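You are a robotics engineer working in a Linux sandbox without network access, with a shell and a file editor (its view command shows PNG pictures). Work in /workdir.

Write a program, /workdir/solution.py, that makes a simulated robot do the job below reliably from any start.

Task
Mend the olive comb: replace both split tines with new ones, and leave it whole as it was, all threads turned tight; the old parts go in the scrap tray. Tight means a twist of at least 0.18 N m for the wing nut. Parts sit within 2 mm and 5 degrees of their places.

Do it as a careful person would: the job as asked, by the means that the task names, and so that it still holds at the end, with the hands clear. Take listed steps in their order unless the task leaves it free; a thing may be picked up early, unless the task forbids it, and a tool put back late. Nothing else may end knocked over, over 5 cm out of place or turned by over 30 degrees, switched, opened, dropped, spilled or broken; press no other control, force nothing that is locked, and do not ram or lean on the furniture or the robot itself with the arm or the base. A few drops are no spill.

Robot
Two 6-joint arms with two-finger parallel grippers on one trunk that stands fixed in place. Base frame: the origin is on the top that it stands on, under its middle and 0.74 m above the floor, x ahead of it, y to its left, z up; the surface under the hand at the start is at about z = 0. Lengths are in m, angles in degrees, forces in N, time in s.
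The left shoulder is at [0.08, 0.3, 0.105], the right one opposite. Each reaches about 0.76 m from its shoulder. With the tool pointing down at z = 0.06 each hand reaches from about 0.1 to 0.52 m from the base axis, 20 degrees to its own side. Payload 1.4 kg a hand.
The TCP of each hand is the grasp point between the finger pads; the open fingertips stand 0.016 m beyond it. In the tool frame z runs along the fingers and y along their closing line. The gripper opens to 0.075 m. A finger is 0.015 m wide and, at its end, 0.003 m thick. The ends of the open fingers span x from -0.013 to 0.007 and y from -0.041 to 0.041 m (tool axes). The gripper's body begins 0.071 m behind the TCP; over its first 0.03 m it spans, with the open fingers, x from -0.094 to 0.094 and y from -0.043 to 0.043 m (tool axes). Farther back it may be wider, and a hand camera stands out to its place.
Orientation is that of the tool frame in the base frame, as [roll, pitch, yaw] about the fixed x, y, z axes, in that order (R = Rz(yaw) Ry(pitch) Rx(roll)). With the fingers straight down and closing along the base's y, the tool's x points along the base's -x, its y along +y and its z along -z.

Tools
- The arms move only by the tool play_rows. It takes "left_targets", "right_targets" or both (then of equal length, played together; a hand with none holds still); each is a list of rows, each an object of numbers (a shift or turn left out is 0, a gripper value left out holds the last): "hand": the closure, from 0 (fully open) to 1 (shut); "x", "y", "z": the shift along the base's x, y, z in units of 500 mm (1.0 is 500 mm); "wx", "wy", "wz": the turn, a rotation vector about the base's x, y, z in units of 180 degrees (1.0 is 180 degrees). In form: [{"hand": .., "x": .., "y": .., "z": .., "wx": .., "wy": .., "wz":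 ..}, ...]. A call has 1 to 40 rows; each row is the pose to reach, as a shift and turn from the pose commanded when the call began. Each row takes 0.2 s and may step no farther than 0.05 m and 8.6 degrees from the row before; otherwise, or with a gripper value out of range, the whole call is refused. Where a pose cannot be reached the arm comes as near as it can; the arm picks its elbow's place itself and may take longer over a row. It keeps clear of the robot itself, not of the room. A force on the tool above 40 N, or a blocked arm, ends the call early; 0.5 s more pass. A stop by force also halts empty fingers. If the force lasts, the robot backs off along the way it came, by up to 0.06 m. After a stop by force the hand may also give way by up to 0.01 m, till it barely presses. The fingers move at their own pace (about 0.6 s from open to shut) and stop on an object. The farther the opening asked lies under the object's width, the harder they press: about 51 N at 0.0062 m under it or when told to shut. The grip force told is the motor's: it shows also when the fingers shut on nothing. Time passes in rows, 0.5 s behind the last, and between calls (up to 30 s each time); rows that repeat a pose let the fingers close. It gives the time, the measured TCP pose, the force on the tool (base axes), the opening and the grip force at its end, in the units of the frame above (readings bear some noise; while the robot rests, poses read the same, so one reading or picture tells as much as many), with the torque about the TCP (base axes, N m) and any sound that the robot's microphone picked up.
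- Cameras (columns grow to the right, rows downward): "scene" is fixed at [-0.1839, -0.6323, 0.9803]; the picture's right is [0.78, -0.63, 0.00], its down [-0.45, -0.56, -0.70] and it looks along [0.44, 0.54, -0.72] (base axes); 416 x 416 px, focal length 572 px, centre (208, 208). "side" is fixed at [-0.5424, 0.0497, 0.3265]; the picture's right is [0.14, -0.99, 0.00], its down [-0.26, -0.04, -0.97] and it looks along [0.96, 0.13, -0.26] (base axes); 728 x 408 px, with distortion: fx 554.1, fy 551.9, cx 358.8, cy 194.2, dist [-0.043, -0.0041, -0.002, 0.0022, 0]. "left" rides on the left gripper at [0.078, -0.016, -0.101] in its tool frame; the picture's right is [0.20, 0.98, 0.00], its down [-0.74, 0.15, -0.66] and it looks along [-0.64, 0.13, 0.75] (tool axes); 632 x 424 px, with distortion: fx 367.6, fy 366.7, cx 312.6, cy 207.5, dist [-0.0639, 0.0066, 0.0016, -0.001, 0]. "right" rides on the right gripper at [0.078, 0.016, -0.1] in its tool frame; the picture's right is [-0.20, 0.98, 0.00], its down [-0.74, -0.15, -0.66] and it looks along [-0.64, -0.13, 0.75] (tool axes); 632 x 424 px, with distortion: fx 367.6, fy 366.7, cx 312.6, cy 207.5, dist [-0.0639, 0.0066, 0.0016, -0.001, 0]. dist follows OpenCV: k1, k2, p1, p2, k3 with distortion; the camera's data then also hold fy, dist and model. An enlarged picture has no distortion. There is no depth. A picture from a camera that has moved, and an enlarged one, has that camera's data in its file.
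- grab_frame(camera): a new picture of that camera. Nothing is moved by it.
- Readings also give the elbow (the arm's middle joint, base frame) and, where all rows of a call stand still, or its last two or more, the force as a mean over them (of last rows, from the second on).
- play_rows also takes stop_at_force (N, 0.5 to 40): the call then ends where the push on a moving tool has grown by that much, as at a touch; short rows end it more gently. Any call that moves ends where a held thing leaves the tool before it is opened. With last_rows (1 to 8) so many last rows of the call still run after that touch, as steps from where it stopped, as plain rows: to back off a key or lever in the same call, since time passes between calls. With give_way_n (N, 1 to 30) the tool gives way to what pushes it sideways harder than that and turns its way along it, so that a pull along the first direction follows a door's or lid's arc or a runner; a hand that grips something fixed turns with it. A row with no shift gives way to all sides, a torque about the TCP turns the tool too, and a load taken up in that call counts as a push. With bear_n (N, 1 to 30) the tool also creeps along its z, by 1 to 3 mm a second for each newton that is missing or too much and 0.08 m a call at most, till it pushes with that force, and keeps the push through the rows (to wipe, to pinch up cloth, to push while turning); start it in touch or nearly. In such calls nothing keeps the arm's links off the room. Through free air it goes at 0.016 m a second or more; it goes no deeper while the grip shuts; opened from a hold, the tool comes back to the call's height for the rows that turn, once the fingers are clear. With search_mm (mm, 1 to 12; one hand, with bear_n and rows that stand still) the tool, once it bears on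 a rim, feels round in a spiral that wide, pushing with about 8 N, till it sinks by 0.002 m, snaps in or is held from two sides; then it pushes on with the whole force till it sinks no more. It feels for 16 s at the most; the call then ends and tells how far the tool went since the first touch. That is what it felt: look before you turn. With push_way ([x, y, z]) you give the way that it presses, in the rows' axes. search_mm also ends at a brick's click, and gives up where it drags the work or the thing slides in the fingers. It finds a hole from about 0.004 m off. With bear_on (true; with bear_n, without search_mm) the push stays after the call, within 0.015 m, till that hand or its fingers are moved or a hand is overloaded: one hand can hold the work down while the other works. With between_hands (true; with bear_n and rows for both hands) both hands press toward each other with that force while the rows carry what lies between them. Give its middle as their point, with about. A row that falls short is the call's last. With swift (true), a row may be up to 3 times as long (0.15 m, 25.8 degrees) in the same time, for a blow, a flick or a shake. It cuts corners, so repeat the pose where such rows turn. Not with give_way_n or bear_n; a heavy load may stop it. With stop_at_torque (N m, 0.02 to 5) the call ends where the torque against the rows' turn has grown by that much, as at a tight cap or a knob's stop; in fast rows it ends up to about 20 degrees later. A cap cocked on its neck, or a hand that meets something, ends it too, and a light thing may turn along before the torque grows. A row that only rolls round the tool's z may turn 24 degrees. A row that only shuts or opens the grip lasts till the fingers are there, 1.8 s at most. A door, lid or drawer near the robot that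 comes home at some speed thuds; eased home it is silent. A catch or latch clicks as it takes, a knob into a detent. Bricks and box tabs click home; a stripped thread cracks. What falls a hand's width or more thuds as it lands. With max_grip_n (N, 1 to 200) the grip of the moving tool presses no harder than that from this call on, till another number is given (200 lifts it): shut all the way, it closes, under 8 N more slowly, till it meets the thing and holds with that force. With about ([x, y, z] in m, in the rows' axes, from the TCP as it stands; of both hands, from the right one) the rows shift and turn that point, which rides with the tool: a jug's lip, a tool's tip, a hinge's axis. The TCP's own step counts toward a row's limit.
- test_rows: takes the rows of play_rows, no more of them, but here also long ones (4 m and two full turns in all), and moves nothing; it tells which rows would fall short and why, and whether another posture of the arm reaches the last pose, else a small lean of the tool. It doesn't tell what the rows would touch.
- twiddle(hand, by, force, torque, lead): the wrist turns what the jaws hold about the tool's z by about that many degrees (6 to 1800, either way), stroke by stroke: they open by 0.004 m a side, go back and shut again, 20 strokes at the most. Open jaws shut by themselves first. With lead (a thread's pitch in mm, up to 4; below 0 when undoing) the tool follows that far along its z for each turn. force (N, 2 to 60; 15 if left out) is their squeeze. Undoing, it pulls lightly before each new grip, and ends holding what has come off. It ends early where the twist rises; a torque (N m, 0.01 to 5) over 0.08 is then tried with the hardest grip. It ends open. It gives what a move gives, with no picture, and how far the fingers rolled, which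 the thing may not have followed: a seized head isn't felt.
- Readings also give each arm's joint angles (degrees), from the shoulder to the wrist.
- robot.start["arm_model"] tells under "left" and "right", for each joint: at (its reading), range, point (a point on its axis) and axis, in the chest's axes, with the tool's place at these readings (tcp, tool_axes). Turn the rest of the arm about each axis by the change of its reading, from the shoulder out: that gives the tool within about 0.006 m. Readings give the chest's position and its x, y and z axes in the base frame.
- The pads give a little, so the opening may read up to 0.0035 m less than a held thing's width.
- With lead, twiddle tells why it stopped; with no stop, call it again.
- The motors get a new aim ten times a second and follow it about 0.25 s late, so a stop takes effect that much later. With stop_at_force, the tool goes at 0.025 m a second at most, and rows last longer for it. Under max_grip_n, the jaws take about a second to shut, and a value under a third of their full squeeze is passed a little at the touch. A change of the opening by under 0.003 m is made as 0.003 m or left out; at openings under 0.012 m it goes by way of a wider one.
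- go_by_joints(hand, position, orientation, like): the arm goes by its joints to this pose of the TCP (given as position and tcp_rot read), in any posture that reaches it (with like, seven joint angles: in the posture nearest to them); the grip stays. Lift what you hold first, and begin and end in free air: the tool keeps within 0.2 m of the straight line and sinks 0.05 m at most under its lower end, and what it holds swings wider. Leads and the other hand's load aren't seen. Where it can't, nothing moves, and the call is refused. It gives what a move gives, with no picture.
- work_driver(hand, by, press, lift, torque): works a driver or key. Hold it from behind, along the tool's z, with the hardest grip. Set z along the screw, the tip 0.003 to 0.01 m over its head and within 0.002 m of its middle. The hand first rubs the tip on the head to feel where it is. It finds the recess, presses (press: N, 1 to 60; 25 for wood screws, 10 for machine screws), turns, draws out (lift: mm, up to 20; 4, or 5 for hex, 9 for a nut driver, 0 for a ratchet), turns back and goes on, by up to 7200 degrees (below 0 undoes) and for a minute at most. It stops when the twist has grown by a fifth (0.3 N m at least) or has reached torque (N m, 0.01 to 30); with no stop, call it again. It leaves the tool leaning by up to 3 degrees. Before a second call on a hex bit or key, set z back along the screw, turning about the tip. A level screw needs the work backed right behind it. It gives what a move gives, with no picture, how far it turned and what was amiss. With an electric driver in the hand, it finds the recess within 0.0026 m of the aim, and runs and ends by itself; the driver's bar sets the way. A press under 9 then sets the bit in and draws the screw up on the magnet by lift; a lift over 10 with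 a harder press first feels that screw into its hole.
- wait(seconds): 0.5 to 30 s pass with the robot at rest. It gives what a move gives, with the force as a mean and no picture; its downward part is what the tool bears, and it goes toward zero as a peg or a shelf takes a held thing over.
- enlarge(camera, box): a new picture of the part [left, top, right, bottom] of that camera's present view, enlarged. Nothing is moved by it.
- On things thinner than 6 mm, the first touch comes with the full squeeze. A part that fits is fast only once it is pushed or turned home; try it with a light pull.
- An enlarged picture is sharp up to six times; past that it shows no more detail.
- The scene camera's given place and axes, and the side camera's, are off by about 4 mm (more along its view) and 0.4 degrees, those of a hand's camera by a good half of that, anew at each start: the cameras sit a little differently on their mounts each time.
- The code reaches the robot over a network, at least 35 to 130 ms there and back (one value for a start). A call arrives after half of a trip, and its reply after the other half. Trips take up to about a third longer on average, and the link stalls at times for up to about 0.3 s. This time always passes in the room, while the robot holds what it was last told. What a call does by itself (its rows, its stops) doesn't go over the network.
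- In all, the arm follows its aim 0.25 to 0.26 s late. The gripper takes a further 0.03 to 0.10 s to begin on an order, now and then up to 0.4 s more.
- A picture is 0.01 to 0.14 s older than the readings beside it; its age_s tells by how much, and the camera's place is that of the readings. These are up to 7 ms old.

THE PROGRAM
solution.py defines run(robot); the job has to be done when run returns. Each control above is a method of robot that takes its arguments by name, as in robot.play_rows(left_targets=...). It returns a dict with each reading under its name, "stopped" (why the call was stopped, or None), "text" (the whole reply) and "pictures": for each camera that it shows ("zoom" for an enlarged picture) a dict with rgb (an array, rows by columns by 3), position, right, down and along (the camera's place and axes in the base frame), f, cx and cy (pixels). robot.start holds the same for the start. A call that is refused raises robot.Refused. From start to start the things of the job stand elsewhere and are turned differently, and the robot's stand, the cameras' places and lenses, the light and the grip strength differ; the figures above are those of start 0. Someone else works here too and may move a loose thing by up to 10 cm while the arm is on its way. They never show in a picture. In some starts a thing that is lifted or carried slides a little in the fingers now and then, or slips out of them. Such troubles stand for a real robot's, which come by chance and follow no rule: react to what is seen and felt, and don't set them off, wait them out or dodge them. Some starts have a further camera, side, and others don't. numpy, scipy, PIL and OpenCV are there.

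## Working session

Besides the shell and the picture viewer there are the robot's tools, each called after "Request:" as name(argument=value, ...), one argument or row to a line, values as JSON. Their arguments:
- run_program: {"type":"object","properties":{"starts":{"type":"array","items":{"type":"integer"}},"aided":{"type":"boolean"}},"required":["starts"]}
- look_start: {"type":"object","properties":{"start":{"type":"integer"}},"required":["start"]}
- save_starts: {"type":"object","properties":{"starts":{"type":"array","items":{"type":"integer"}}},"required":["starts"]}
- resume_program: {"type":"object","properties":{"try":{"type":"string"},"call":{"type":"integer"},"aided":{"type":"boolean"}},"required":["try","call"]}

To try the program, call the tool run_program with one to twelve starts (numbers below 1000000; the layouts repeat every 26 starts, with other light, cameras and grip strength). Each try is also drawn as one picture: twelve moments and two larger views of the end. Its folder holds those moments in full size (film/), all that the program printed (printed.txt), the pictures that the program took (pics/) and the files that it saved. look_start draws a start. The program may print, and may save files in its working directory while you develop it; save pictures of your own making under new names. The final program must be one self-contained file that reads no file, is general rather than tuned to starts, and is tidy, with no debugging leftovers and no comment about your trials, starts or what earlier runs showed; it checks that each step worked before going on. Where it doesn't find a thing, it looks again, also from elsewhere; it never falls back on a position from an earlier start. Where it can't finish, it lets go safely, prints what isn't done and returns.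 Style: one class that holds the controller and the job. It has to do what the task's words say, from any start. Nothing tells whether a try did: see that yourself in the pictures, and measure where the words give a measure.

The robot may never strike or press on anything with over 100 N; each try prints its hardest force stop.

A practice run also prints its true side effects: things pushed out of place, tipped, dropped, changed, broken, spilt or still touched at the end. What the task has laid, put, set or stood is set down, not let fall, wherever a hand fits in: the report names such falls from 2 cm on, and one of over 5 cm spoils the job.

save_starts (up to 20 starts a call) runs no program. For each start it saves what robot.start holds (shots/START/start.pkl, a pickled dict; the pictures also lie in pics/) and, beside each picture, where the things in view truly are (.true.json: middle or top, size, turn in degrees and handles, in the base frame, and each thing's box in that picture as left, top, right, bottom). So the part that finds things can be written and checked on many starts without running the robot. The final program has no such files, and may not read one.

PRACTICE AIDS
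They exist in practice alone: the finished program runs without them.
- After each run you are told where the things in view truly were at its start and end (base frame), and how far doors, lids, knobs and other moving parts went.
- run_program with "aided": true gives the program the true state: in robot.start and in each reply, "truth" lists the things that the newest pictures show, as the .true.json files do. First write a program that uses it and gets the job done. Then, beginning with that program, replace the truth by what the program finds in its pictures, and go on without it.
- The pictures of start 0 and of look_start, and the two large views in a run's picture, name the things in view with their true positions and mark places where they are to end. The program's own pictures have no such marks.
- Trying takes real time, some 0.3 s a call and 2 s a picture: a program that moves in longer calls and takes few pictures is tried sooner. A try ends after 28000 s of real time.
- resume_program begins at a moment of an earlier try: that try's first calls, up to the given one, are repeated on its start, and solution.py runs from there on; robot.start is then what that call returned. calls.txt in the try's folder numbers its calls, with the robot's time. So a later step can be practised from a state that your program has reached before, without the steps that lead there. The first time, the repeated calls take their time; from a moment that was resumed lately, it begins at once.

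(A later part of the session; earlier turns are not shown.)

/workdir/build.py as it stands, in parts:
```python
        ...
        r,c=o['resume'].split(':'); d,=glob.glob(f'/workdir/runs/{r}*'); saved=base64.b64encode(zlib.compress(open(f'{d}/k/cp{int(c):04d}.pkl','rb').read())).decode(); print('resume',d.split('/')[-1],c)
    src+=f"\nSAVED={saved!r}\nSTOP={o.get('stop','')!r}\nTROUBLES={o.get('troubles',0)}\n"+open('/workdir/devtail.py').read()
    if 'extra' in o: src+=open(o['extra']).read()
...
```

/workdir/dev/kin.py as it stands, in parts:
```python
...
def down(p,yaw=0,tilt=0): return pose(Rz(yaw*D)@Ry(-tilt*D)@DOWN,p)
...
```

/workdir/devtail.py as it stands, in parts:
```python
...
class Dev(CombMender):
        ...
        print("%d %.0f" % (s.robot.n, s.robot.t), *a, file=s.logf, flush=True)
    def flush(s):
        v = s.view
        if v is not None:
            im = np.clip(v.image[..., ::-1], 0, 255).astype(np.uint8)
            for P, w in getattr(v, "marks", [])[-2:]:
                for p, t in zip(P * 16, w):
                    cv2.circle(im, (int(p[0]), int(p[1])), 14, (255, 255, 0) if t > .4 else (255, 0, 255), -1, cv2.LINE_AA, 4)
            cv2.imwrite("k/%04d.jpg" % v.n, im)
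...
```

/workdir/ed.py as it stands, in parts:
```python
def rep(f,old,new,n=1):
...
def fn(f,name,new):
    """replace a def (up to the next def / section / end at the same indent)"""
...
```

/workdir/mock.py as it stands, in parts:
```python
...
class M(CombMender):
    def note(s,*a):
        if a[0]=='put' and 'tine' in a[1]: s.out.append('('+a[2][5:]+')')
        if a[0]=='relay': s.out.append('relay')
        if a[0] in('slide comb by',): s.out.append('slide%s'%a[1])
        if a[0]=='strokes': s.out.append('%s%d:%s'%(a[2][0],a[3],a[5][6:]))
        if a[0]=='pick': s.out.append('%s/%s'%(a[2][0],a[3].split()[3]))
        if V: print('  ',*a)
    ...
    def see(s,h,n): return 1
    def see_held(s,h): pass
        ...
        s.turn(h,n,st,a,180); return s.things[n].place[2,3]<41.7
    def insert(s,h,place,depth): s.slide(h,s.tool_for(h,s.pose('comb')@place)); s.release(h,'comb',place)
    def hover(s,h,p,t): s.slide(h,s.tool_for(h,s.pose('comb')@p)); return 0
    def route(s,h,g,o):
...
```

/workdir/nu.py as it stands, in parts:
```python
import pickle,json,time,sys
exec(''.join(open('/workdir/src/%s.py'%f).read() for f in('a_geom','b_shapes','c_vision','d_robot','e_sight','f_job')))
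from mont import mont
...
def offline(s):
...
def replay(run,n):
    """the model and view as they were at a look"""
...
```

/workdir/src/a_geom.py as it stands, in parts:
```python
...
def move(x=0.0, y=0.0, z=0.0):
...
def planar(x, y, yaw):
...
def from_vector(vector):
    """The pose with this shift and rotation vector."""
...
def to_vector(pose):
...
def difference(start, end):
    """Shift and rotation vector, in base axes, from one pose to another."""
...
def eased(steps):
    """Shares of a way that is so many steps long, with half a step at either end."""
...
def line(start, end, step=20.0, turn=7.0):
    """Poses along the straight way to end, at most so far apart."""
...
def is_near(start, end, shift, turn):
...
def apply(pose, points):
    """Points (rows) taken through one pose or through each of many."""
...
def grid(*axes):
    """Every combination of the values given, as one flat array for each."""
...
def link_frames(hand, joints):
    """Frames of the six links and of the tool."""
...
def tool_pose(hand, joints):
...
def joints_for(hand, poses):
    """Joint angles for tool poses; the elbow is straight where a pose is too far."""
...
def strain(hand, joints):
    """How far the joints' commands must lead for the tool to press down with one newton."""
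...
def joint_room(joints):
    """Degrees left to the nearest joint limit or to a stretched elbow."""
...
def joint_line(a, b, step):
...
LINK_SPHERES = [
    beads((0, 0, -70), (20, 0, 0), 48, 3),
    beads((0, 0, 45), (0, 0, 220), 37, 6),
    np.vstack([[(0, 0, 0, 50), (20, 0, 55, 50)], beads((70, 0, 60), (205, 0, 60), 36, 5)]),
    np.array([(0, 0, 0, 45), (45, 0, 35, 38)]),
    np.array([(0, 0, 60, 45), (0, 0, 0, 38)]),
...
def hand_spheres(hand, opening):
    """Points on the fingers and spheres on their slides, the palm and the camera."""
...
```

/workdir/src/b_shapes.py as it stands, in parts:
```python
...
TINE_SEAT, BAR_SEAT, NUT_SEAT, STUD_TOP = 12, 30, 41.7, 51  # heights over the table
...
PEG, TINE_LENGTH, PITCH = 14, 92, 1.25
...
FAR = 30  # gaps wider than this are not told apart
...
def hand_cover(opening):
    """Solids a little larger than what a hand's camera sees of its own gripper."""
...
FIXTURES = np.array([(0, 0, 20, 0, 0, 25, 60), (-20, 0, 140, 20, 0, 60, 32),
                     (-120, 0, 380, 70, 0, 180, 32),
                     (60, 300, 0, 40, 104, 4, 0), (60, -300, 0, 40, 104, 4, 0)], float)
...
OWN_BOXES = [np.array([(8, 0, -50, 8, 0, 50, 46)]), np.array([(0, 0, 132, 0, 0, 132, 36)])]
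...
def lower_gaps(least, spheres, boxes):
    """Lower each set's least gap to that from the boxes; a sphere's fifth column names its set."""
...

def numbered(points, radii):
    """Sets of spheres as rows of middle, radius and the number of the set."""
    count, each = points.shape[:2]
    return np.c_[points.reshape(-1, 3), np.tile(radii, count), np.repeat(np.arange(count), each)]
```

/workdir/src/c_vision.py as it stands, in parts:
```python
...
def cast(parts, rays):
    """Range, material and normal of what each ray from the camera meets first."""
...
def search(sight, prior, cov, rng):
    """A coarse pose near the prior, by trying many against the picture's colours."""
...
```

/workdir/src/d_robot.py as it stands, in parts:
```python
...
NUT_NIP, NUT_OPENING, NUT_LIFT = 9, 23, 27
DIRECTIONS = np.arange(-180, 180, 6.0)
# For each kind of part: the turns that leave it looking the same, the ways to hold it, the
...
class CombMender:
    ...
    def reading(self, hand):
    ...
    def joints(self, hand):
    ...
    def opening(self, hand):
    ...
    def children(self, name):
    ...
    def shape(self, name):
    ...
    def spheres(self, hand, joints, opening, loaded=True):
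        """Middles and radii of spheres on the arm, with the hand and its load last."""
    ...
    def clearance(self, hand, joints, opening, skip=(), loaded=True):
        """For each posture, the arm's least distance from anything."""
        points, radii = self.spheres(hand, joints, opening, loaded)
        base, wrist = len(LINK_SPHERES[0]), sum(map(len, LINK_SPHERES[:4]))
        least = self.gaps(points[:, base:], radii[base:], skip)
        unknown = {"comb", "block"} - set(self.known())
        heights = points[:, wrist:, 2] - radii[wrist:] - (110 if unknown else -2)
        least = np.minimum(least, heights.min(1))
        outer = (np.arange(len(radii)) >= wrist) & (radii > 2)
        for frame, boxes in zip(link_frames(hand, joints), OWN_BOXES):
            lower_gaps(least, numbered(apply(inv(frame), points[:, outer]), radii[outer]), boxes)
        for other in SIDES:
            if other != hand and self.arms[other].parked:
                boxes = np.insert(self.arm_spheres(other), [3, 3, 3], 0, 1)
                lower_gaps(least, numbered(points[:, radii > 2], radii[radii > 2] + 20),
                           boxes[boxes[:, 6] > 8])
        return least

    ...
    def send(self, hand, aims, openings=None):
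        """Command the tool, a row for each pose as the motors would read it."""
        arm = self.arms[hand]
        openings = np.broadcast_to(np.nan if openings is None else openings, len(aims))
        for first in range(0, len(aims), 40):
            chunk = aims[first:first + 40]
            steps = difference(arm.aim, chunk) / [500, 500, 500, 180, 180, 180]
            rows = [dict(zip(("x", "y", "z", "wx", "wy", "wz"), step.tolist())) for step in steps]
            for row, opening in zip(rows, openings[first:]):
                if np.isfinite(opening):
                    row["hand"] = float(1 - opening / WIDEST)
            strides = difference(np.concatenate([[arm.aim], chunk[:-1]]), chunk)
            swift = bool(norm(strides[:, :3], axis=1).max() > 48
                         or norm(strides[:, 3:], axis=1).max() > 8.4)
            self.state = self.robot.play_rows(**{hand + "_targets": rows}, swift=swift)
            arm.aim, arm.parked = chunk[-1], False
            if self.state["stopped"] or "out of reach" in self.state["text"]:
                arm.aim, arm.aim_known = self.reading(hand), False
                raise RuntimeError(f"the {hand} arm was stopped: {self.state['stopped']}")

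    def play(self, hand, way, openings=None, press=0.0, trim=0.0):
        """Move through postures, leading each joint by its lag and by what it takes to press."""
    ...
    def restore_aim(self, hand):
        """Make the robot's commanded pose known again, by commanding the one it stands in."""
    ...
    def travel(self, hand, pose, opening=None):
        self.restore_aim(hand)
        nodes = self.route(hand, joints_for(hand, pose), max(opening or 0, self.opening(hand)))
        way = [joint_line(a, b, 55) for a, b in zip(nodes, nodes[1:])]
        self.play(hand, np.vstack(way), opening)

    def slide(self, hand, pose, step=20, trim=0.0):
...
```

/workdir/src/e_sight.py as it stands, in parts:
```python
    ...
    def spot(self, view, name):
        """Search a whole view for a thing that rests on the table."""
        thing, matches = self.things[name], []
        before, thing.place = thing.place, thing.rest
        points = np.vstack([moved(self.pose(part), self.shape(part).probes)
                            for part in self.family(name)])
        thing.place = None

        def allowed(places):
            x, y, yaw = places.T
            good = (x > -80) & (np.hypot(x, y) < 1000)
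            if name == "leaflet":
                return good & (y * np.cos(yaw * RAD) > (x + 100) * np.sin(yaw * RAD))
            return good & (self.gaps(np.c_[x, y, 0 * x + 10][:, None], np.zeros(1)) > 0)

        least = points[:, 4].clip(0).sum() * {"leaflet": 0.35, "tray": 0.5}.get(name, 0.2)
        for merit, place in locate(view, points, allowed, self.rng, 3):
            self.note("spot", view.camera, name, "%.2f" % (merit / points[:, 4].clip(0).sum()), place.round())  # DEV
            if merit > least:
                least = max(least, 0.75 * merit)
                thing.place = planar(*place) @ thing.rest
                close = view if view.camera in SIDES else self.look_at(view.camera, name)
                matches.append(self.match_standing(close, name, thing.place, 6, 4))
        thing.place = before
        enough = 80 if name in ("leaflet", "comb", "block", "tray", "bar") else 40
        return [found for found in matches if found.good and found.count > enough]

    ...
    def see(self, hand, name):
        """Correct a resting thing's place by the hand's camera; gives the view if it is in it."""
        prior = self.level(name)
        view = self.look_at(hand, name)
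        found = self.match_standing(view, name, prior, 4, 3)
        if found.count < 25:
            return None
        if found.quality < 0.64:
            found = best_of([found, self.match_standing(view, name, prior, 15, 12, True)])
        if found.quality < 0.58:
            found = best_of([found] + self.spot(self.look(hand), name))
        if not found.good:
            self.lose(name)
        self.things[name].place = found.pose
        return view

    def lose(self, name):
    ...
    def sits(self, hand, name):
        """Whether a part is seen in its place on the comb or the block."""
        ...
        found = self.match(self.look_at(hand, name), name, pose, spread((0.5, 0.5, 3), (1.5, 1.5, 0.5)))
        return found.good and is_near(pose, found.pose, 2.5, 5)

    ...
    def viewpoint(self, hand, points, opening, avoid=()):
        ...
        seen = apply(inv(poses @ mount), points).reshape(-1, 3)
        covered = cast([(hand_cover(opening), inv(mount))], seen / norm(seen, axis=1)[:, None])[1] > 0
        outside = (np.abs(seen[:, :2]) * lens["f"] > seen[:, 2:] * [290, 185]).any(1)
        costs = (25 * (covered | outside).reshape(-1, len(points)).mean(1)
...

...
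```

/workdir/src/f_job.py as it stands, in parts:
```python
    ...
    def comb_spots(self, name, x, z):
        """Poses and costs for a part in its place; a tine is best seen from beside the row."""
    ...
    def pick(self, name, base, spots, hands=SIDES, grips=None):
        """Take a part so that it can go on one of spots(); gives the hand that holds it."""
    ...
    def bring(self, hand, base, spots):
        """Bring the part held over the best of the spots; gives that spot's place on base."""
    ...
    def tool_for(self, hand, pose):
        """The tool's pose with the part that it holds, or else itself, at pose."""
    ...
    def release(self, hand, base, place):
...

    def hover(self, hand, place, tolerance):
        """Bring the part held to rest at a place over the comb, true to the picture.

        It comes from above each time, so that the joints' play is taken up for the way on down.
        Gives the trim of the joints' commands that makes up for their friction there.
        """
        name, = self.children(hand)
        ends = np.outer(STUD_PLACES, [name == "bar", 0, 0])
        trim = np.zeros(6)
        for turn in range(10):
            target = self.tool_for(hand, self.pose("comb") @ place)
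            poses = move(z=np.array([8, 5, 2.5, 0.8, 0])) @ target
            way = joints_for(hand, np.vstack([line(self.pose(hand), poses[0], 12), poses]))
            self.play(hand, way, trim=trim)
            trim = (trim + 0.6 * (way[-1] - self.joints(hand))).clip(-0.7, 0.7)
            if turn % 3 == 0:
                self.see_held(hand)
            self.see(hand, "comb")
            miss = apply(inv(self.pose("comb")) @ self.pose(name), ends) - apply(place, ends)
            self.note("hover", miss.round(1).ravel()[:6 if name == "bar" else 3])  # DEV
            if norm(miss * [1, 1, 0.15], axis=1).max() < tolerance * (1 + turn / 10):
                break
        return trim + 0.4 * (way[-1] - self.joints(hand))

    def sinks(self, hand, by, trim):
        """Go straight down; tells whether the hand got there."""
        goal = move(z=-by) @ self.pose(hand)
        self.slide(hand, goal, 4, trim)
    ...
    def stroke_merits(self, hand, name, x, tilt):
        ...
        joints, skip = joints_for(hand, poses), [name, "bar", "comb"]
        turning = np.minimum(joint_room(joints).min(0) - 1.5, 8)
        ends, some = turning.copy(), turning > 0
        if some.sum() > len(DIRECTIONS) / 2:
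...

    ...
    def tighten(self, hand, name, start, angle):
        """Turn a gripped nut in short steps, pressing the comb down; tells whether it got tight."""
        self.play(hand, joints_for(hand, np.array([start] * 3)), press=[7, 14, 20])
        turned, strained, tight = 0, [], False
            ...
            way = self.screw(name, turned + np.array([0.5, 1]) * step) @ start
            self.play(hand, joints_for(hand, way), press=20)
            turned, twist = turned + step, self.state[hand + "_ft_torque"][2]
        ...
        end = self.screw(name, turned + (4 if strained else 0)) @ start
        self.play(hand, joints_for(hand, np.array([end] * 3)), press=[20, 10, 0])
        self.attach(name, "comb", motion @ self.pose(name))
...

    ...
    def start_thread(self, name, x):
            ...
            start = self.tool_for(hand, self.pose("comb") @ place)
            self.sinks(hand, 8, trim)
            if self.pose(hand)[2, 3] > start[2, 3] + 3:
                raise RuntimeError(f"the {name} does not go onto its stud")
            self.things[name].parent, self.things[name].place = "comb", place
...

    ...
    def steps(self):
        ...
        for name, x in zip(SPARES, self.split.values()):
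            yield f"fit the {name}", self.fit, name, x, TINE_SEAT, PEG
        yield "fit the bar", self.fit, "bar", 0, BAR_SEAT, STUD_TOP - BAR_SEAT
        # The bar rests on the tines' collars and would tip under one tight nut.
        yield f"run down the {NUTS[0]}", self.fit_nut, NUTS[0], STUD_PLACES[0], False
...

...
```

```bash
cd /workdir && sed -n 1,32p runs/028_start32/log.txt | cut -c1-120; python3 - <<'E'
from nu import *
for n,k,a,r in pickle.load(open('/workdir/runs/028_start32/calls.pkl','rb'))[:16]:
    if k!='enlarge': print(n,k,[(h,len(v)) for h,v in a.items() if 'targets' in h],r['left_position'],r['left_tcp_rot'],r['left_ft_force'],r['right_position'])
st=pickle.load(open('/workdir/shots/6/start.pkl','rb')); print(st['left_position'],st['right_position'])
E
python3 mont.py v/a.png 3 600 runs/028_start32/k/000[12].jpg runs/028_start32/k/001[01].jpg runs/028_start32/film/*0[12]*
```

```text
0 0 ===== find the parts cpu 0
1 0 spot scene leaflet 0.70 [571. 247.   2.]
2 0 match scene leaflet q 0.62 n 179 [ 9.4  3.3  0.1 -0.4  0.1 -0.4] False
2 0 spot scene leaflet 0.54 [501. 246.  -0.]
3 0 match scene leaflet q 0.38 n 189 [ 1.5  1.8  0.1 -0.4  0.   2.5] False
3 0 spot scene leaflet 0.53 [ 643. -256. -144.]
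4 0 match scene leaflet q 0.13 n 262 [-1.9 -1.5 -0.   0.  -0.  -1.4] False
4 0 spot scene comb 0.41 [349. -35. -22.]
5 0 match scene comb q 0.77 n 620 [-1.9 -4.3  0.  -0.2 -0.   0.7] False
5 0 spot scene comb 0.29 [347. -37. 160.]
5 0 spot scene comb 0.26 [303. -20. -21.]
5 0 spot scene block 0.44 [160. -32.   3.]
6 0 match scene block q 0.79 n 440 [-4.  -0.5 -0.1 -0.3  0.1 -2.7] False
6 0 spot scene block 0.44 [ 160.  -33. -178.]
7 0 match scene block q 0.79 n 442 [ 4.1  0.  -0.1  0.3 -0.  -1.7] False
7 0 spot scene block 0.30 [ 154.  -39. -166.]
7 0 spot scene tray 0.88 [ 715. -125. -178.]
8 0 match scene tray q 0.70 n 227 [ 0.9  6.5 -0.2 -0.2 -0.   0. ] False
8 0 spot scene tray 0.88 [ 714. -127.    2.]
9 0 match scene tray q 0.70 n 226 [-0.6 -4.6 -0.2  0.2  0.  -0.3] False
9 0 spot scene tray 0.40 [438. 385. -90.]
14 10 fingers q 0.73 [ 0.22  1.49 -0.64 -0.03  0.03  0.07]
15 10 match right comb q 0.65 n 713 [-0.2 15.4  8.7  2.4  0.   0.2] True
15 10 spot right comb 0.50 [347. -22. -19.]
15 10 match right comb q 0.65 n 712 [ 4.2 -0.2  8.7  2.4 -0.  -1.8] False
15 10 spot right comb 0.35 [347. -20. 160.]
15 10 spot right comb 0.27 [392. -39. 161.]
15 10 match right comb q 0.65 n 712 [ 0. -0.  0. -0. -0. -0.] False
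15 10 offsets 1 [ 0.   -0.06  0.04  0.69 -2.14  0.4 ] cost 0.7 1.1
17 14 fingers q 0.69 [ 0.15  1.38 -0.43 -0.04  0.06  0.05]
18 14 match right comb q 0.70 n 679 [ 1.6 -1.  -0.4  0.2  0.1 -0.2] True
18 14 match right comb q 0.70 n 680 [-0.  0. -0.  0.  0.  0.] False
10 go_by_joints [] [0.2891, 0.3739, 0.147] [-179.3, -1.4, -179.6] [-0.2, 0.1, 0.0] [0.3971, -0.2958, 0.12]
11 play_rows [('left_targets', 8)] [0.2939, 0.2156, 0.1746] [179.7, 14.8, 160.0] [2.0, 0.2, 1.6] [0.3972, -0.2957, 0.12]
12 go_by_joints [] [0.2938, 0.2153, 0.1745] [179.8, 14.8, 159.9] [0.8, 1.2, 1.2] [0.3972, -0.2957, 0.12]
13 play_rows [('right_targets', 9)] [0.2938, 0.2153, 0.1745] [179.8, 14.8, 159.9] [0.3, -0.2, 0.2] [0.4116, -0.1418, 0.1882]
16 play_rows [('right_targets', 5)] [0.2938, 0.2153, 0.1745] [179.8, 14.8, 159.9] [0.4, 0.3, 0.5] [0.4249, -0.1666, 0.1437]
[0.2888, 0.3738, 0.1469] [0.397, -0.2959, 0.1203][ WARN:0@0.011] global loadsave.cpp:275 findDecoder imread_('runs/028_start32/k/001[01].jpg'): can't open/read file: check file path/integrity
Traceback (most recent call last):
  File "/workdir/mont.py", line 15, in <module>
    mont(sys.argv[4:],out,cols,w or None,[f[-28:] for f in sys.argv[4:]])
    ~~~~^^^^^^^^^^^^^^^^^^^^^^^^^^^^^^^^^^^^^^^^^^^^^^^^^^^^^^^^^^^^^^^^^
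  File "/workdir/mont.py", line 4, in mont
    if w: ims=[cv2.resize(i,(w,int(i.shape[0]*w/i.shape[1])),interpolation=cv2.INTER_AREA if i.shape[1]>w else cv2.INTER_CUBIC) for i in ims]
                                   ^^^^^^^
AttributeError: 'NoneType' object has no attribute 'shape'
```

View /workdir/v/a.png

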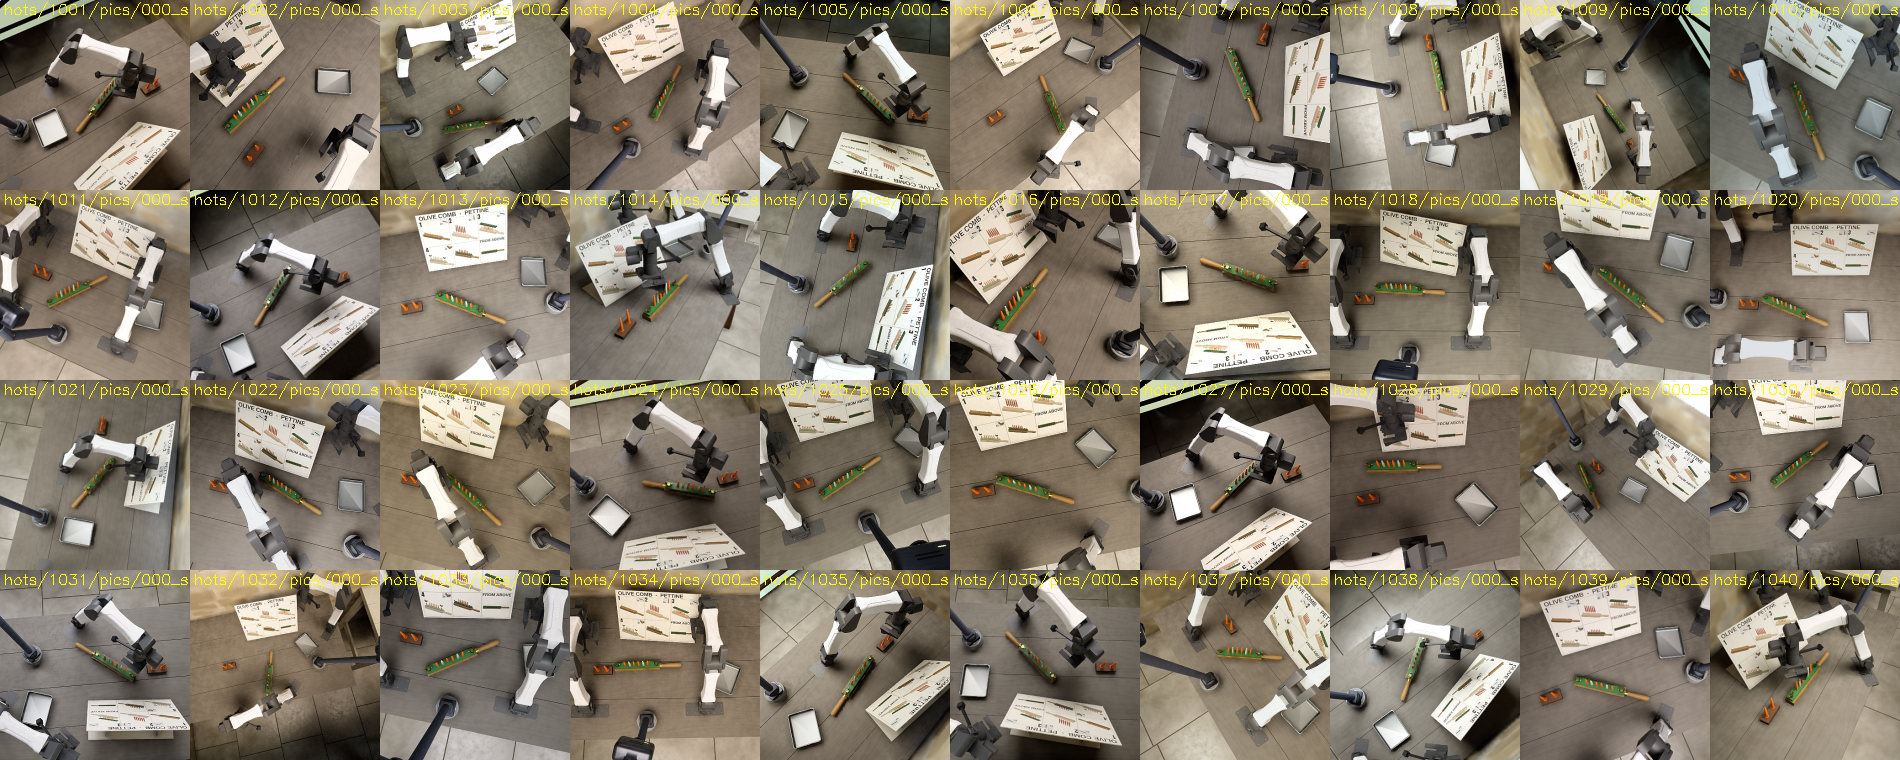

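```bash
cd /workdir && cat > t1.py <<'E'
from nu import *
c=pickle.load(open('/workdir/runs/028_start32/calls.pkl','rb'))
m=offline(6); m.leaflet_doubt=0
m2,_=replay('028_start32',14); print(m2.things['leaflet'].place[:3,3], m2.arms['right'].offsets)
print(pickle.load(open(sorted(glob.glob('runs/028_start32/k/cp*'))[-1],'rb'))['arms']['left'].offsets)
C=m.reading('left'); P=[C]
for r in c[10][2]['left_targets']:
    T=from_vector([0,0,0,r['wx']*180,r['wy']*180,r['wz']*180])@C; T[:3,3]=C[:3,3]+500*np.array([r['x'],r['y'],r['z']]); P.append(T)
q=joints_for('left',np.array(P)); q=np.vstack([np.linspace(a,b,3)[:-1] for a,b in zip(q,q[1:])])
true=m.clearance('left',q,75); m.things['leaflet'].place=m2.things['leaflet'].place; m.leaflet_doubt=20
print(np.c_[tool_pose('left',q)[:,:3,3],true,m.clearance('left',q,75)].round())
E
python3 t1.py; ls runs/028_start32/film | head -3
```

```text
[580.38 251.05   0.  ] [0. 0. 0. 0. 0. 0.]
[0. 0. 0. 0. 0. 0.]
[[289. 374. 147. -14. -37.]
 [288. 365. 151. -12. -36.]
 [288. 357. 155. -10. -33.]
 [287. 343. 163.  -7. -31.]
 [285. 329. 170.  -4. -28.]
 [282. 315. 178.   0. -23.]
 [279. 302. 185.   1. -22.]
 [274. 290. 192.   7. -17.]
 [268. 277. 199.   8.  -7.]
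 [265. 272. 202.   5.  -3.]
 [262. 266. 205.   2.   1.]
 [268. 261. 201.   3.  -6.]
 [274. 255. 196.   4. -12.]
 [282. 242. 188.   6.  -9.]
 [288. 228. 180.   8.  -1.]
 [291. 221. 176.  10.   3.]]
00_0s.png
01_25s.png
02_80s.png
```

```bash
cd /workdir && cat > t1.py <<'E'
from nu import *
c=pickle.load(open('/workdir/runs/028_start33/calls.pkl','rb'))
m,_=replay('028_start33',454); print(m.arms['left'].offsets)
def own(h,q,o=16):
    points,radii=m.spheres(h,q,o,False); wrist=sum(map(len,LINK_SPHERES[:4])); outer=(np.arange(len(radii))>=wrist)&(radii>2); out=[]
    for frame,boxes in zip(link_frames(h,q),OWN_BOXES):
        l=np.full(len(q),30.); lower_gaps(l,numbered(apply(inv(frame),points[:,outer]),radii[outer]),boxes); out.append(l)
    l=np.full(len(q),30.); lower_gaps(l,numbered(points[:,3:],radii[3:]),FIXTURES); out.append(l)
    return np.array(out).T
C=m.arms['left'].aim
for n,k,a,r in c[454:462]:
    if k!='play_rows': continue
    for w in a['left_targets']:
        T=from_vector([0,0,0,w['wx']*180,w['wy']*180,w['wz']*180])@C; T[:3,3]=C[:3,3]+500*np.array([w['x'],w['y'],w['z']])
        q=joints_for('left',T[None]); print(n,q[0],T[:3,3],own('left',q)[0], own('left',q+m.arms['left'].offsets)[0])
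    C=T; m.state=r; print('   read',m.joints('left')-m.arms['left'].offsets,own('left',m.joints('left')[None]))
E
python3 t1.py | tail -16
```

```text
   read [-32.17 -12.32 129.4   66.24  18.09 -83.07] [[30. 30. 30.]]
458 [-31.53 -11.7  134.34  64.26  16.25 -74.34] [202.72 219.32  39.58] [30. 30. 30.] [30. 30. 30.]
458 [-31.41 -12.83 135.3   62.54  15.6  -65.88] [200.53 221.26  39.02] [30. 30. 30.] [30. 30. 30.]
   read [-31.58 -14.83 131.31  61.57  16.98 -66.14] [[30. 30. 30.]]
459 [-31.22 -13.9  136.22  60.9   14.61 -57.42] [198.55 223.13  38.42] [30. 30. 30.] [30. 30. 30.]
459 [-30.98 -14.89 137.08  59.37  13.32 -49.01] [196.81 224.87  37.79] [30. 30. 30.] [30. 30. 30.]
   read [-31.27 -16.78 133.08  57.46  14.81 -49.51] [[30. 30. 30.]]
460 [-30.67 -15.77 137.85  58.01  11.74 -40.65] [195.35 226.44  37.17] [30. 30. 30.] [30. 30. 30.]
460 [-30.32 -16.53 138.52  56.83   9.91 -32.36] [194.19 227.8   36.58] [30. 30. 30.] [30. 30. 30.]
   read [-30.54 -18.51 134.55  53.99  11.17 -32.57] [[30. 30. 30.]]
461 [-29.93 -17.15 139.08  55.86   7.87 -24.15] [193.36 228.93  36.05] [18.94 25.37 30.  ] [30. 30. 30.]
461 [-29.5  -17.62 139.5   55.12   5.66 -15.99] [192.85 229.82  35.61] [ 4.49  9.89 30.  ] [14.47 21.35 30.  ]
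   read [-29.79 -19.53 135.43  51.75   6.89 -16.71] [[30. 30. 30.]]
462 [-29.04 -17.93 139.78  54.63   3.32  -7.89] [192.68 230.46  35.26] [-7.91 -3.96 30.  ] [ 0.5   6.81 30.  ]
462 [-28.57 -18.08 139.92  54.39   0.92   0.18] [192.86 230.84  35.03] [-16.72 -14.34  30.  ] [-10.54  -4.98  30.  ]
   read [-29.27 -19.68 135.59  51.24   4.53  -9.14] [[23.75 30.   30.  ]]
```

```bash
cd /workdir && cat runs/028_*/log.txt | grep " match " | grep False | python3 -c "
import sys,re,numpy as np,collections
d=collections.defaultdict(list)
for l in sys.stdin:
    m=re.search(r'match (\w+) (.*) q ([\d.]+) n (\d+)',l); k=re.sub(r'first |second | \d','',m[2]); d[k,m[1] in('left','right')].append((int(m[4]),float(m[3])))
for k,v in sorted(d.items()):
    v=np.array(v); g=v[v[:,1]>.55]
    if len(g): print(k,len(v),len(g),np.sort(g[:,0])[:14].astype(int),np.median(g[:,0]))
"; grep -E "===== (scrap|fit the first)|put tine|match.* tray" runs/028_start{27,32,40,42}/log.txt | cut -c15-110 | head -24
```

```text
('bar', True) 78 73 [116 117 121 121 122 123 123 128 131 132 144 146 148 151] 220.0
('block', False) 34 26 [220 222 403 404 413 414 420 433 439 439 440 441 442 449] 445.5
('block', True) 33 21 [103 111 143 148 150 153 156 176 177 187 189 196 213 224] 189.0
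('comb', False) 23 17 [ 91 391 408 480 495 526 526 526 526 535 536 550 590 592] 526.0
('comb', True) 715 663 [24 25 25 25 25 25 25 25 26 27 27 28 30 33] 550.0
('leaflet', False) 27 6 [179 206 222 228 239 264] 225.0
('leaflet', True) 41 25 [32 32 32 33 33 33 33 33 33 33 33 34 35 35] 35.0
('nut', True) 440 388 [60 70 73 73 74 74 75 75 75 75 75 76 76 76] 93.0
('spare', True) 60 60 [ 97 102 114 114 114 115 115 115 115 116 116 116 116 116] 118.5
('tine', True) 27 20 [109 111 111 112 112 112 112 112 113 113 113 114 114 114] 113.0
('tray', False) 23 16 [223 223 226 226 226 227 236 236 239 240 240 242 261 264] 237.5
('tray', True) 27 24 [103 106 107 109 110 114 114 118 122 131 131 135 138 138] 136.5
27/log.txt:7 0 match side tray q 0.71 n 264 [-1.2 -2.2  0.1  0.1 -0.  -0.4] False
27/log.txt:8 0 match side tray q 0.72 n 261 [ 2.2  1.8  0.1 -0.1  0.  -1.8] False
27/log.txt:215 338 ===== scrap split tine 2 cpu 23
27/log.txt:225 356 put tine 2 lean 73 cost 1.7
27/log.txt:228 360 match right tray q 0.71 n 106 [ 3.5 -1.7 -3.4  0.3  0.3  1.1] False
27/log.txt:231 362 match right tray q 0.71 n 107 [ 0.8 -0.8 -3.4  0.4  0.3  0.3] False
27/log.txt:236 367 ===== scrap split tine 5 cpu 29
27/log.txt:243 380 put tine 5 lean 70 cost 2.0
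27/log.txt:246 384 match right tray q 0.57 n 144 [-4.2  3.8 -1.2  0.2 -0.1 -0.1] False
27/log.txt:246 384 match right tray q 0.42 n 149 [-4.6  0.  -0.8 -0.1 -0.   1. ] True
27/log.txt:250 386 match right tray q 0.56 n 149 [ 0.4  0.8 -0.5  0.3 -0.1  0.3] False
27/log.txt:250 386 match right tray q 0.56 n 149 [ 0.4  0.8 -0.5  0.2 -0.1  0.3] True
27/log.txt:256 392 ===== fit the first spare cpu 34
32/log.txt:8 0 match scene tray q 0.70 n 227 [ 0.9  6.5 -0.2 -0.2 -0.   0. ] False
32/log.txt:9 0 match scene tray q 0.70 n 226 [-0.6 -4.6 -0.2  0.2  0.  -0.3] False
32/log.txt:223 346 ===== scrap split tine 5 cpu 22
32/log.txt:230 357 put tine 5 lean 75 cost 3.3
32/log.txt:233 361 match right tray q 0.69 n 147 [ 3.5  3.4  0.3 -0.1 -0.1 -0.3] False
32/log.txt:236 362 match right tray q 0.62 n 151 [ 0.2 -0.   0.8 -0.2 -0.2 -0.1] False
32/log.txt:236 362 match right tray q 0.64 n 153 [ 1.2 -2.2 -0.3  0.4  0.   0.9] True
32/log.txt:239 364 match right tray q 0.66 n 151 [-0.5 -2.5 -1.3 -0.1  0.4 -1.2] False
32/log.txt:244 370 ===== scrap split tine 2 cpu 27
32/log.txt:251 382 put tine 2 lean 51 cost 4.9
32/log.txt:254 386 match right tray q 0.68 n 114 [-1.2  0.8  0.7 -0.  -0.1  1.2] False
```

```bash
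cd /workdir && grep -E "match (left|right) leaflet" runs/028_start{27,31,32,33,40,42,47}/log.txt | cut -c15-110; python3 - <<'E'
from ed import *
rep('e_sight','''        enough = 80 if name in ("leaflet", "comb", "block", "tray", "bar") else 40
''','''        enough = 0 if thing.kind in ("nut", "tine", "split") else 80
''')
rep('e_sight','''        if found.count < 25:
            return None
''','''        if found.count < 50:
            return None
''')
rep('e_sight','''        covered = cast([(hand_cover(opening), inv(mount))], seen / norm(seen, axis=1)[:, None])[1] > 0
''','''        cover = [(hand_cover(opening), inv(mount))]
        cover += [(self.shape(name).solids, inv(mount) @ self.things[name].place)
                  for name in self.children(hand)]
        covered = cast(cover, seen / norm(seen, axis=1)[:, None])[1] > 0
''')
rep('e_sight','''        return found.good and is_near(pose, found.pose, 2.5, 5)''','''        return found.good and is_near(pose, found.pose, 2.5, 2 if name == "bar" else 5)''')
rep('d_robot','''        least = np.minimum(least, heights.min(1))
        outer = (np.arange(len(radii)) >= wrist) & (radii > 2)
        for frame, boxes in zip(link_frames(hand, joints), OWN_BOXES):
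            lower_gaps(least, numbered(apply(inv(frame), points[:, outer]), radii[outer]), boxes)
''','''        least = np.min([least, heights.min(1), own_gaps(hand, joints)], 0)
''')
rep('b_shapes','''def numbered(points, radii):''','''def own_gaps(hand, joints):
    """For each posture, the hand's least distance from the base and the upper part of its arm."""
    frames, least = link_frames(hand, joints), np.full(len(joints), float(FAR))
    body = hand_spheres(hand, 20)
    body = body[body[:, 3] > 2]
    for frame, boxes in zip(frames, OWN_BOXES):
        lower_gaps(least, numbered(apply(inv(frame) @ frames[-1], body[:, :3]), body[:, 3]), boxes)
    return least


def numbered(points, radii):''')
rep('f_job','''        turning = np.minimum(joint_room(joints).min(0) - 1.5, 8)
''','''        pressing = joints[0] - self.arms[hand].offsets + HOLD_DOWN * strain(hand, joints[0])
        turning = np.min([joint_room(joints).min(0) - 1.5, joint_room(pressing) + 4,
                          own_gaps(hand, pressing) + 8], 0).clip(max=8)
''')
rep('f_job','press=[7, 14, 20])','press=HOLD_DOWN * eased(2))')
rep('f_job','self.play(hand, joints_for(hand, way), press=20)','self.play(hand, joints_for(hand, way), press=HOLD_DOWN)')
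rep('f_job','press=[20, 10, 0])','press=np.linspace(HOLD_DOWN, 0, 3))')
rep('d_robot','''DIRECTIONS = ''','''HOLD_DOWN = 20  # N on a nut that is being tightened, so that the comb does not turn with it
DIRECTIONS = ''')
rep('d_robot','''        arm = self.arms[hand]
        openings = np.broad''','''        arm = self.arms[hand]
        self.restore_aim(hand)
        openings = np.broad''')
rep('d_robot','''                arm.aim, arm.aim_known = self.reading(hand), False
                raise RuntimeError(f"the {hand} arm was stopped: {self.state['stopped']}")
''','''                arm.aim, arm.aim_known = self.reading(hand), False
                if self.state["stopped"] or len(aims) > 1:
                    raise RuntimeError(f"the {hand} arm fell short: {self.state['stopped']}")
''')
fn('d_robot','travel','''
    def back_off(self, hand):
        """Draw the hand away from anything that it may be touching."""
        steps = np.stack(grid([0, -1, 1], [0, -1, 1], [0, 1]), -1)
        shifts = move(*(12 * steps.T / norm(steps, axis=1).clip(1)))
        way = [self.joints(hand)]
        while len(way) < 8:
            tries = joints_for(hand, shifts @ tool_pose(hand, way[-1]))
            gaps = self.clearance(hand, tries, self.opening(hand))
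            if gaps[0] > -3:
                break
            way.append(tries[(gaps + 10 * joint_room(tries).clip(max=0)).argmax()])
        if len(way) > 1:
            self.note("back off", len(way), gaps.max())  # DEV
            self.play(hand, np.array(way[1:]))

    def travel(self, hand, pose, opening=None):
        self.back_off(hand)
        nodes = self.route(hand, joints_for(hand, pose), max(opening or 0, self.opening(hand)))
        way = [joint_line(a, b, 55) for a, b in zip(nodes, nodes[1:])]
        self.play(hand, np.vstack(way), opening)
''')
rep('f_job','''            self.restore_aim(hand)
''','')
E
sed -i 's/^    def note(s,\*a):$/    def note(s,*a):\n        if a[0]=="back off": s.out.append("back%d"%a[1])/' mock.py; cat mockall.sh
```

```text
27/log.txt:27 24 match left leaflet q 0.73 n 163 [-2.2 10.2 -3.5 -0.   0.5  0.1] False
31/log.txt:26 24 match left leaflet q 0.71 n 165 [ 1.3 -5.3  0.  -0.2  0.5 -0.9] False
32/log.txt:28 25 match right leaflet q 0.68 n 172 [  6.5 -10.   -0.2  -0.6  -1.    2.8] False
33/log.txt:27 24 match left leaflet q 0.43 n 172 [ 5.7 16.6  6.   1.3 -0.1  0.1] False
33/log.txt:27 24 match left leaflet q 0.71 n 167 [11.1 22.5 -1.2 -0.2  0.4 -1. ] True
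40/log.txt:27 24 match left leaflet q 0.77 n 130 [ 1.7  0.6  1.   0.1 -0.1  0.2] False
42/log.txt:26 23 match right leaflet q 0.73 n 162 [10.7 10.5  2.8  0.5 -0.1  0.1] False
47/log.txt:33 28 match left leaflet q 0.72 n 195 [14.8 -9.5 -2.4 -0.6  0.1 -1.5] False
cd /workdir; for s in ${@:-$(seq 0 25)}; do echo $s; done | xargs -P2 -I{} sh -c 'OMP_NUM_THREADS=1 timeout 250 python3 mock.py {} > /tmp/mock_{}.txt 2>&1 || echo "{} timeout/crash" >> /tmp/mock_{}.txt'
for s in ${@:-$(seq 0 25)}; do grep -v "^The comb" /tmp/mock_$s.txt | uniq | tail -4| cut -c1-200; done
```

```bash
cd /workdir && python3 - <<'E'
from ed import *
fn('f_job','hover','''
    def hover(self, hand, place, tolerance):
        """Bring the part held to rest at a place over the comb, true to the picture.

        It comes from above each time, so that the joints' play is taken up for the way on down.
        Gives the trim of the joints' commands that makes up for their friction there.
        """
        name, = self.children(hand)
        ends = np.outer([-60, 60], [name == "bar", 0, 0])
        trim = np.zeros(6)
        for turn in range(10):
            target = self.tool_for(hand, self.pose("comb") @ place)
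            poses = move(z=np.array([8, 5, 2.5, 0.8, 0])) @ target
            way = joints_for(hand, np.vstack([line(self.pose(hand), poses[0], 12), poses]))
            self.play(hand, way, trim=trim)
            if self.pose(hand)[2, 3] > target[2, 3] + 8:
                raise RuntimeError(f"the {name} is held up on its way down")
            trim = (trim + 0.6 * (way[-1] - self.joints(hand))).clip(-0.7, 0.7)
            if turn % 3 == 0:
                self.see_held(hand)
            self.see(hand, "comb") or self.lose("comb")
            miss = apply(inv(self.pose("comb")) @ self.pose(name), ends) - apply(place, ends)
            self.note("hover", miss.round(1).ravel()[:6 if name == "bar" else 3])  # DEV
            if norm(miss * [1, 1, 0.15], axis=1).max() < tolerance * (1 + turn / 10):
                break
        return trim + 0.4 * (way[-1] - self.joints(hand))
''')
fn('f_job','sinks','''
    def sinks(self, hand, height, trim):
        """Go straight down to a height; gives how far above it the hand stays."""
        goal = move(z=height - self.pose(hand)[2, 3]) @ self.pose(hand)
        self.slide(hand, goal, 4, trim)
        self.note("sinks", difference(self.pose(hand), goal).round(1), self.state[hand + "_ft_force"])  # DEV
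        return self.pose(hand)[2, 3] - height
''')
fn('f_job','insert','''
    def plug_in(self, hand, place):
        """Lower the peg of the tine held into its hole; tells whether it went home."""
        name, = self.children(hand)
        bias = np.zeros(3)
        for attempt in range(6):
            aside = bias + np.r_[self.rng.normal(0, 0.3 * max(attempt - 1, 0), 2), PEG + 4.5]
            trim = self.hover(hand, move(*aside) @ place, 0.5)
            home = self.tool_for(hand, self.pose("comb") @ move(*bias) @ place)[2, 3]
            if self.sinks(hand, home + 6.5, trim) < 3 and self.sinks(hand, home - 3, trim) < 6:
                return True
            # A peg that stands on the rim shows how far off its range from the camera was judged.
            self.see_held(hand)
            self.see(hand, "comb")
            foot, eye = ((inv(self.pose("comb")) @ pose)[:3, 3]
                         for pose in (self.pose(name), self.pose(hand) @ self.arms[hand].mount))
            above = foot[2] - place[2, 3] - PEG
            if abs(above) < 3.5:
                bias = (foot - eye) * above / (foot - eye)[2]
            self.note("bias", (foot - place[:3, 3]).round(1), bias.round(1))  # DEV
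        return False

    def slip_on(self, hand, place):
        """Lower the bar over the tines, wiggling it while it stands on the studs; as plug_in."""
        trim = self.hover(hand, move(z=52) @ place, 1.0)
        seat = self.pose("comb") @ place
        home, studs = self.tool_for(hand, seat)[2, 3], STUD_TOP - BAR_SEAT
        seat = self.tamper(hand, seat, trim)  # DEV
        for _ in range(7):
            if all(self.sinks(hand, home + height, trim) < slack
                   for height, slack in ((studs - 9, 4.5), (5, 5.5), (-3, 7))):
                return True
            phases = np.outer([2, 3, 4], np.arange(25) * np.pi / 12) + self.rng.uniform(0, 7, (3, 1))
            shakes = planar(*np.sin(phases) * np.sin(np.arange(25) * np.pi / 24) ** 0.5
                            * [[3], [3], [2.2]])
            way = self.tool_for(hand, move(z=studs - 2) @ seat @ shakes)
            self.play(hand, joints_for(hand, way), press=3)
            self.note("wiggled", self.pose(hand)[2, 3] - home)  # DEV
        return False
''')
fn('f_job','fit','''
    def fit(self, name, x, z, lower):
        """Take a part to its place in the comb, and put it in with lower(hand, place)."""
        if self.things[name].parent != "comb":
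            hand = self.pick(name, "comb", lambda: self.comb_spots(name, x, z))
            place = self.bring(hand, "comb", self.comb_spots(name, x, z))
            if not lower(hand, place):
                raise RuntimeError(f"the {name} does not go into its place")
            self.release(hand, "comb", place)
            if not self.sits(hand, name):
                self.lose(name)
''')
rep('f_job','name, x, TINE_SEAT, PEG','name, x, TINE_SEAT, self.plug_in')
rep('f_job','BAR_SEAT, STUD_TOP - BAR_SEAT\n        # The','BAR_SEAT, self.slip_on\n        # The')
rep('f_job','''            self.sinks(hand, 8, trim)
            if self.pose(hand)[2, 3] > start[2, 3] + 3:
''','''            if self.sinks(hand, start[2, 3] - 3, trim) > 6:
''')
s=open('mock.py').read()
s=s.replace("    def insert(s,h,place,depth): s.slide(h,s.tool_for(h,s.pose('comb')@place)); s.release(h,'comb',place)","    def plug_in(s,h,place): s.slide(h,s.tool_for(h,s.pose('comb')@place)); return 1\n    slip_on=plug_in\n    def sits(s,h,n): return 1")
open('mock.py','w').write(s)
s=open('devtail.py').read()
s=s.replace("    def flush(s):","    def tamper(s,hand,seat,trim): return seat\n    def flush(s):")
open('devtail.py','w').write(s)
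E
cat > x1.py <<'E'

def tamper(s, hand, seat, trim):
    if not s.off: return seat
    seat = seat @ planar(*s.off)
    s.slide(hand, s.tool_for(hand, move(z=48) @ seat), 4, trim); return seat
Dev.tamper = tamper
def fit_(s, name, x, z, lower):
    hand = s.pick(name, "comb", lambda: s.comb_spots(name, x, z))
    for s.off in [None, (2.5,0,0), (0,2.5,0), (0,0,2), (-2,2,-1), (-3,-2,1.5), (0,-2,-2), None]:
        place = s.bring(hand, "comb", s.comb_spots(name, x, z))
        ok = lower(hand, place); s.see_held(hand)
        s.note("RESULT", s.off, ok, to_vector(inv(s.pose("comb") @ place) @ s.pose("bar")).round(1))
        s.slide(hand, move(z=84) @ s.pose(hand), 14)
    raise KeyboardInterrupt
Dev.fit = fit_
E
ls runs/025_start4/k/cp* | tail -4; grep ===== runs/025_start4/log.txt; bash mockall.sh 6 7 11
```

```text
runs/025_start4/k/cp0314.pkl
runs/025_start4/k/cp0353.pkl
runs/025_start4/k/cp0383.pkl
runs/025_start4/k/cp0429.pkl
314 461 ===== fit the first spare cpu 0
353 497 ===== fit the second spare cpu 3
383 527 ===== fit the bar cpu 6
429 576 ===== run down the first nut cpu 8
505 706 ===== end
6 back4 slide[ -4. -25.   3.] r18:3.3 r6:2.3 r/1 r/4 (58) r/3 (45) r/1 r/1 r/2 r18:3.3 r/0 r18:3.3 r6:2.3 r/0 r6:2.3 r18:3.3 sim 643 cpu 48
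7 Pr[ 244 -409] slide[30.  2.  8.] l0:2.6 l18:3.2 l/0 l/0 (74) l/0 (70) l/1 l/1 l/0 l0:2.6 l/0 l0:2.6 l18:3.2 l/0 l18:3.2 l0:2.6 sim 666 cpu 45
 [ 75.28  47.16  45.87  81.84   3.12 -31.19]] [25.41 30.  ] [25.41 30.  ] [[ 126.52 -134.06  122.4 ]
 [ 186.5   127.4    87.75]] 75.0
Trouble: no free way for the right arm
11 Pr[ 195 -465] slide[-10. -32.   1.] r6:2.0 r6:2.0 l6:7.1 r/1 r/0 (74) r/0 (70) l/1 l/1 l/1 r6:2.0 r/0 r6:2.0 l6:7.1 l/0 l6:7.1 r6:2.0 sim 698 cpu 37
```

```bash
cd /workdir && python3 build.py resume=025_start4:383 extra=x1.py; cat /tmp/mock_11.txt | cut -c1-250
```

```text
resume 025_start4 383
2101 lines
   ROUTE take off the first nut [[133.42  -5.91 152.82  73.1  -63.28 -44.4 ]
 [ 75.28  47.16  45.87  81.84   3.12 -31.19]] [25.41 30.  ] [25.41 30.  ] [[ 126.52 -134.06  122.4 ]
 [ 186.5   127.4    87.75]] 75.0
Trouble: no free way for the right arm
The comb is mended.
11 Pr[ 195 -465] slide[-10. -32.   1.] r6:2.0 r6:2.0 l6:7.1 r/1 r/0 (74) r/0 (70) l/1 l/1 l/1 r6:2.0 r/0 r6:2.0 l6:7.1 l/0 l6:7.1 r6:2.0 sim 698 cpu 37
```

Request:
resume_program(
  try="025_start4",
  call=383,
  aided=true,
)

```text
start 4: the program ran to its end; ended at 812 s after 195 calls; force stops 0; side effects: comb keeper is still touched; picture: runs/031_start4/film.png
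truly, at the start (base frame, m): olive comb middle [0.329, 0.002, 0.026], turned -93.0 degrees; tine middle [0.336, 0.119, 0.058], turned -93.0 degrees; tine middle [0.275, 0.265, 0.054], turned -90.0 degrees; tine middle [0.333, 0.072, 0.058], turned -93.0 degrees; tine middle [0.331, 0.048, 0.058], turned -93.0 degrees; tine middle [0.275, 0.215, 0.054], turned -90.0 degrees; tine middle [0.329, 0.0, 0.058], turned -93.0 degrees; keeper bar middle [0.332, 0.06, 0.036], turned -93.0 degrees; wing nut middle [0.338, 0.164, 0.053], turned -93.0 degrees; wing nut middle [0.326, -0.045, 0.053], turned -93.0 degrees; split tine middle [0.334, 0.096, 0.058], turned -93.0 degrees; split tine middle [0.33, 0.024, 0.058], turned -93.0 degrees; scrap tray top [0.35, -0.386, 0.004], turned -85.0 degrees; scrap tray middle [0.35, -0.386, 0.014], turned -85.0 degrees; leaflet middle [0.554, -0.053, 0.133], turned -102.0 degrees
truly, at the end (base frame, m): olive comb middle [0.311, 0.01, 0.026], turned -94.0 degrees; tine middle [0.319, 0.128, 0.058], turned -109.0 degrees; tine middle [0.317, 0.104, 0.058], turned -109.0 degrees; tine middle [0.315, 0.08, 0.058], turned -109.0 degrees; tine middle [0.314, 0.056, 0.058], turned -109.0 degrees; tine middle [0.312, 0.032, 0.058], turned -109.0 degrees; tine middle [0.31, 0.008, 0.058], turned -109.0 degrees; keeper bar middle [0.314, 0.069, 0.115], turned -94.0 degrees; wing nut middle [0.221, 0.046, 0.011], turned -34.0 degrees; wing nut middle [0.22, 0.127, 0.011], turned -34.0 degrees; split tine middle [0.307, -0.389, 0.01], turned 141.0 degrees; split tine middle [0.372, -0.383, 0.01], turned 172.0 degrees; scrap tray top [0.349, -0.386, 0.004], turned -85.0 degrees; scrap tray middle [0.349, -0.386, 0.014], turned -85.0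 degrees; leaflet middle [0.554, -0.053, 0.133], turned -102.0 degrees
stopped for study
```

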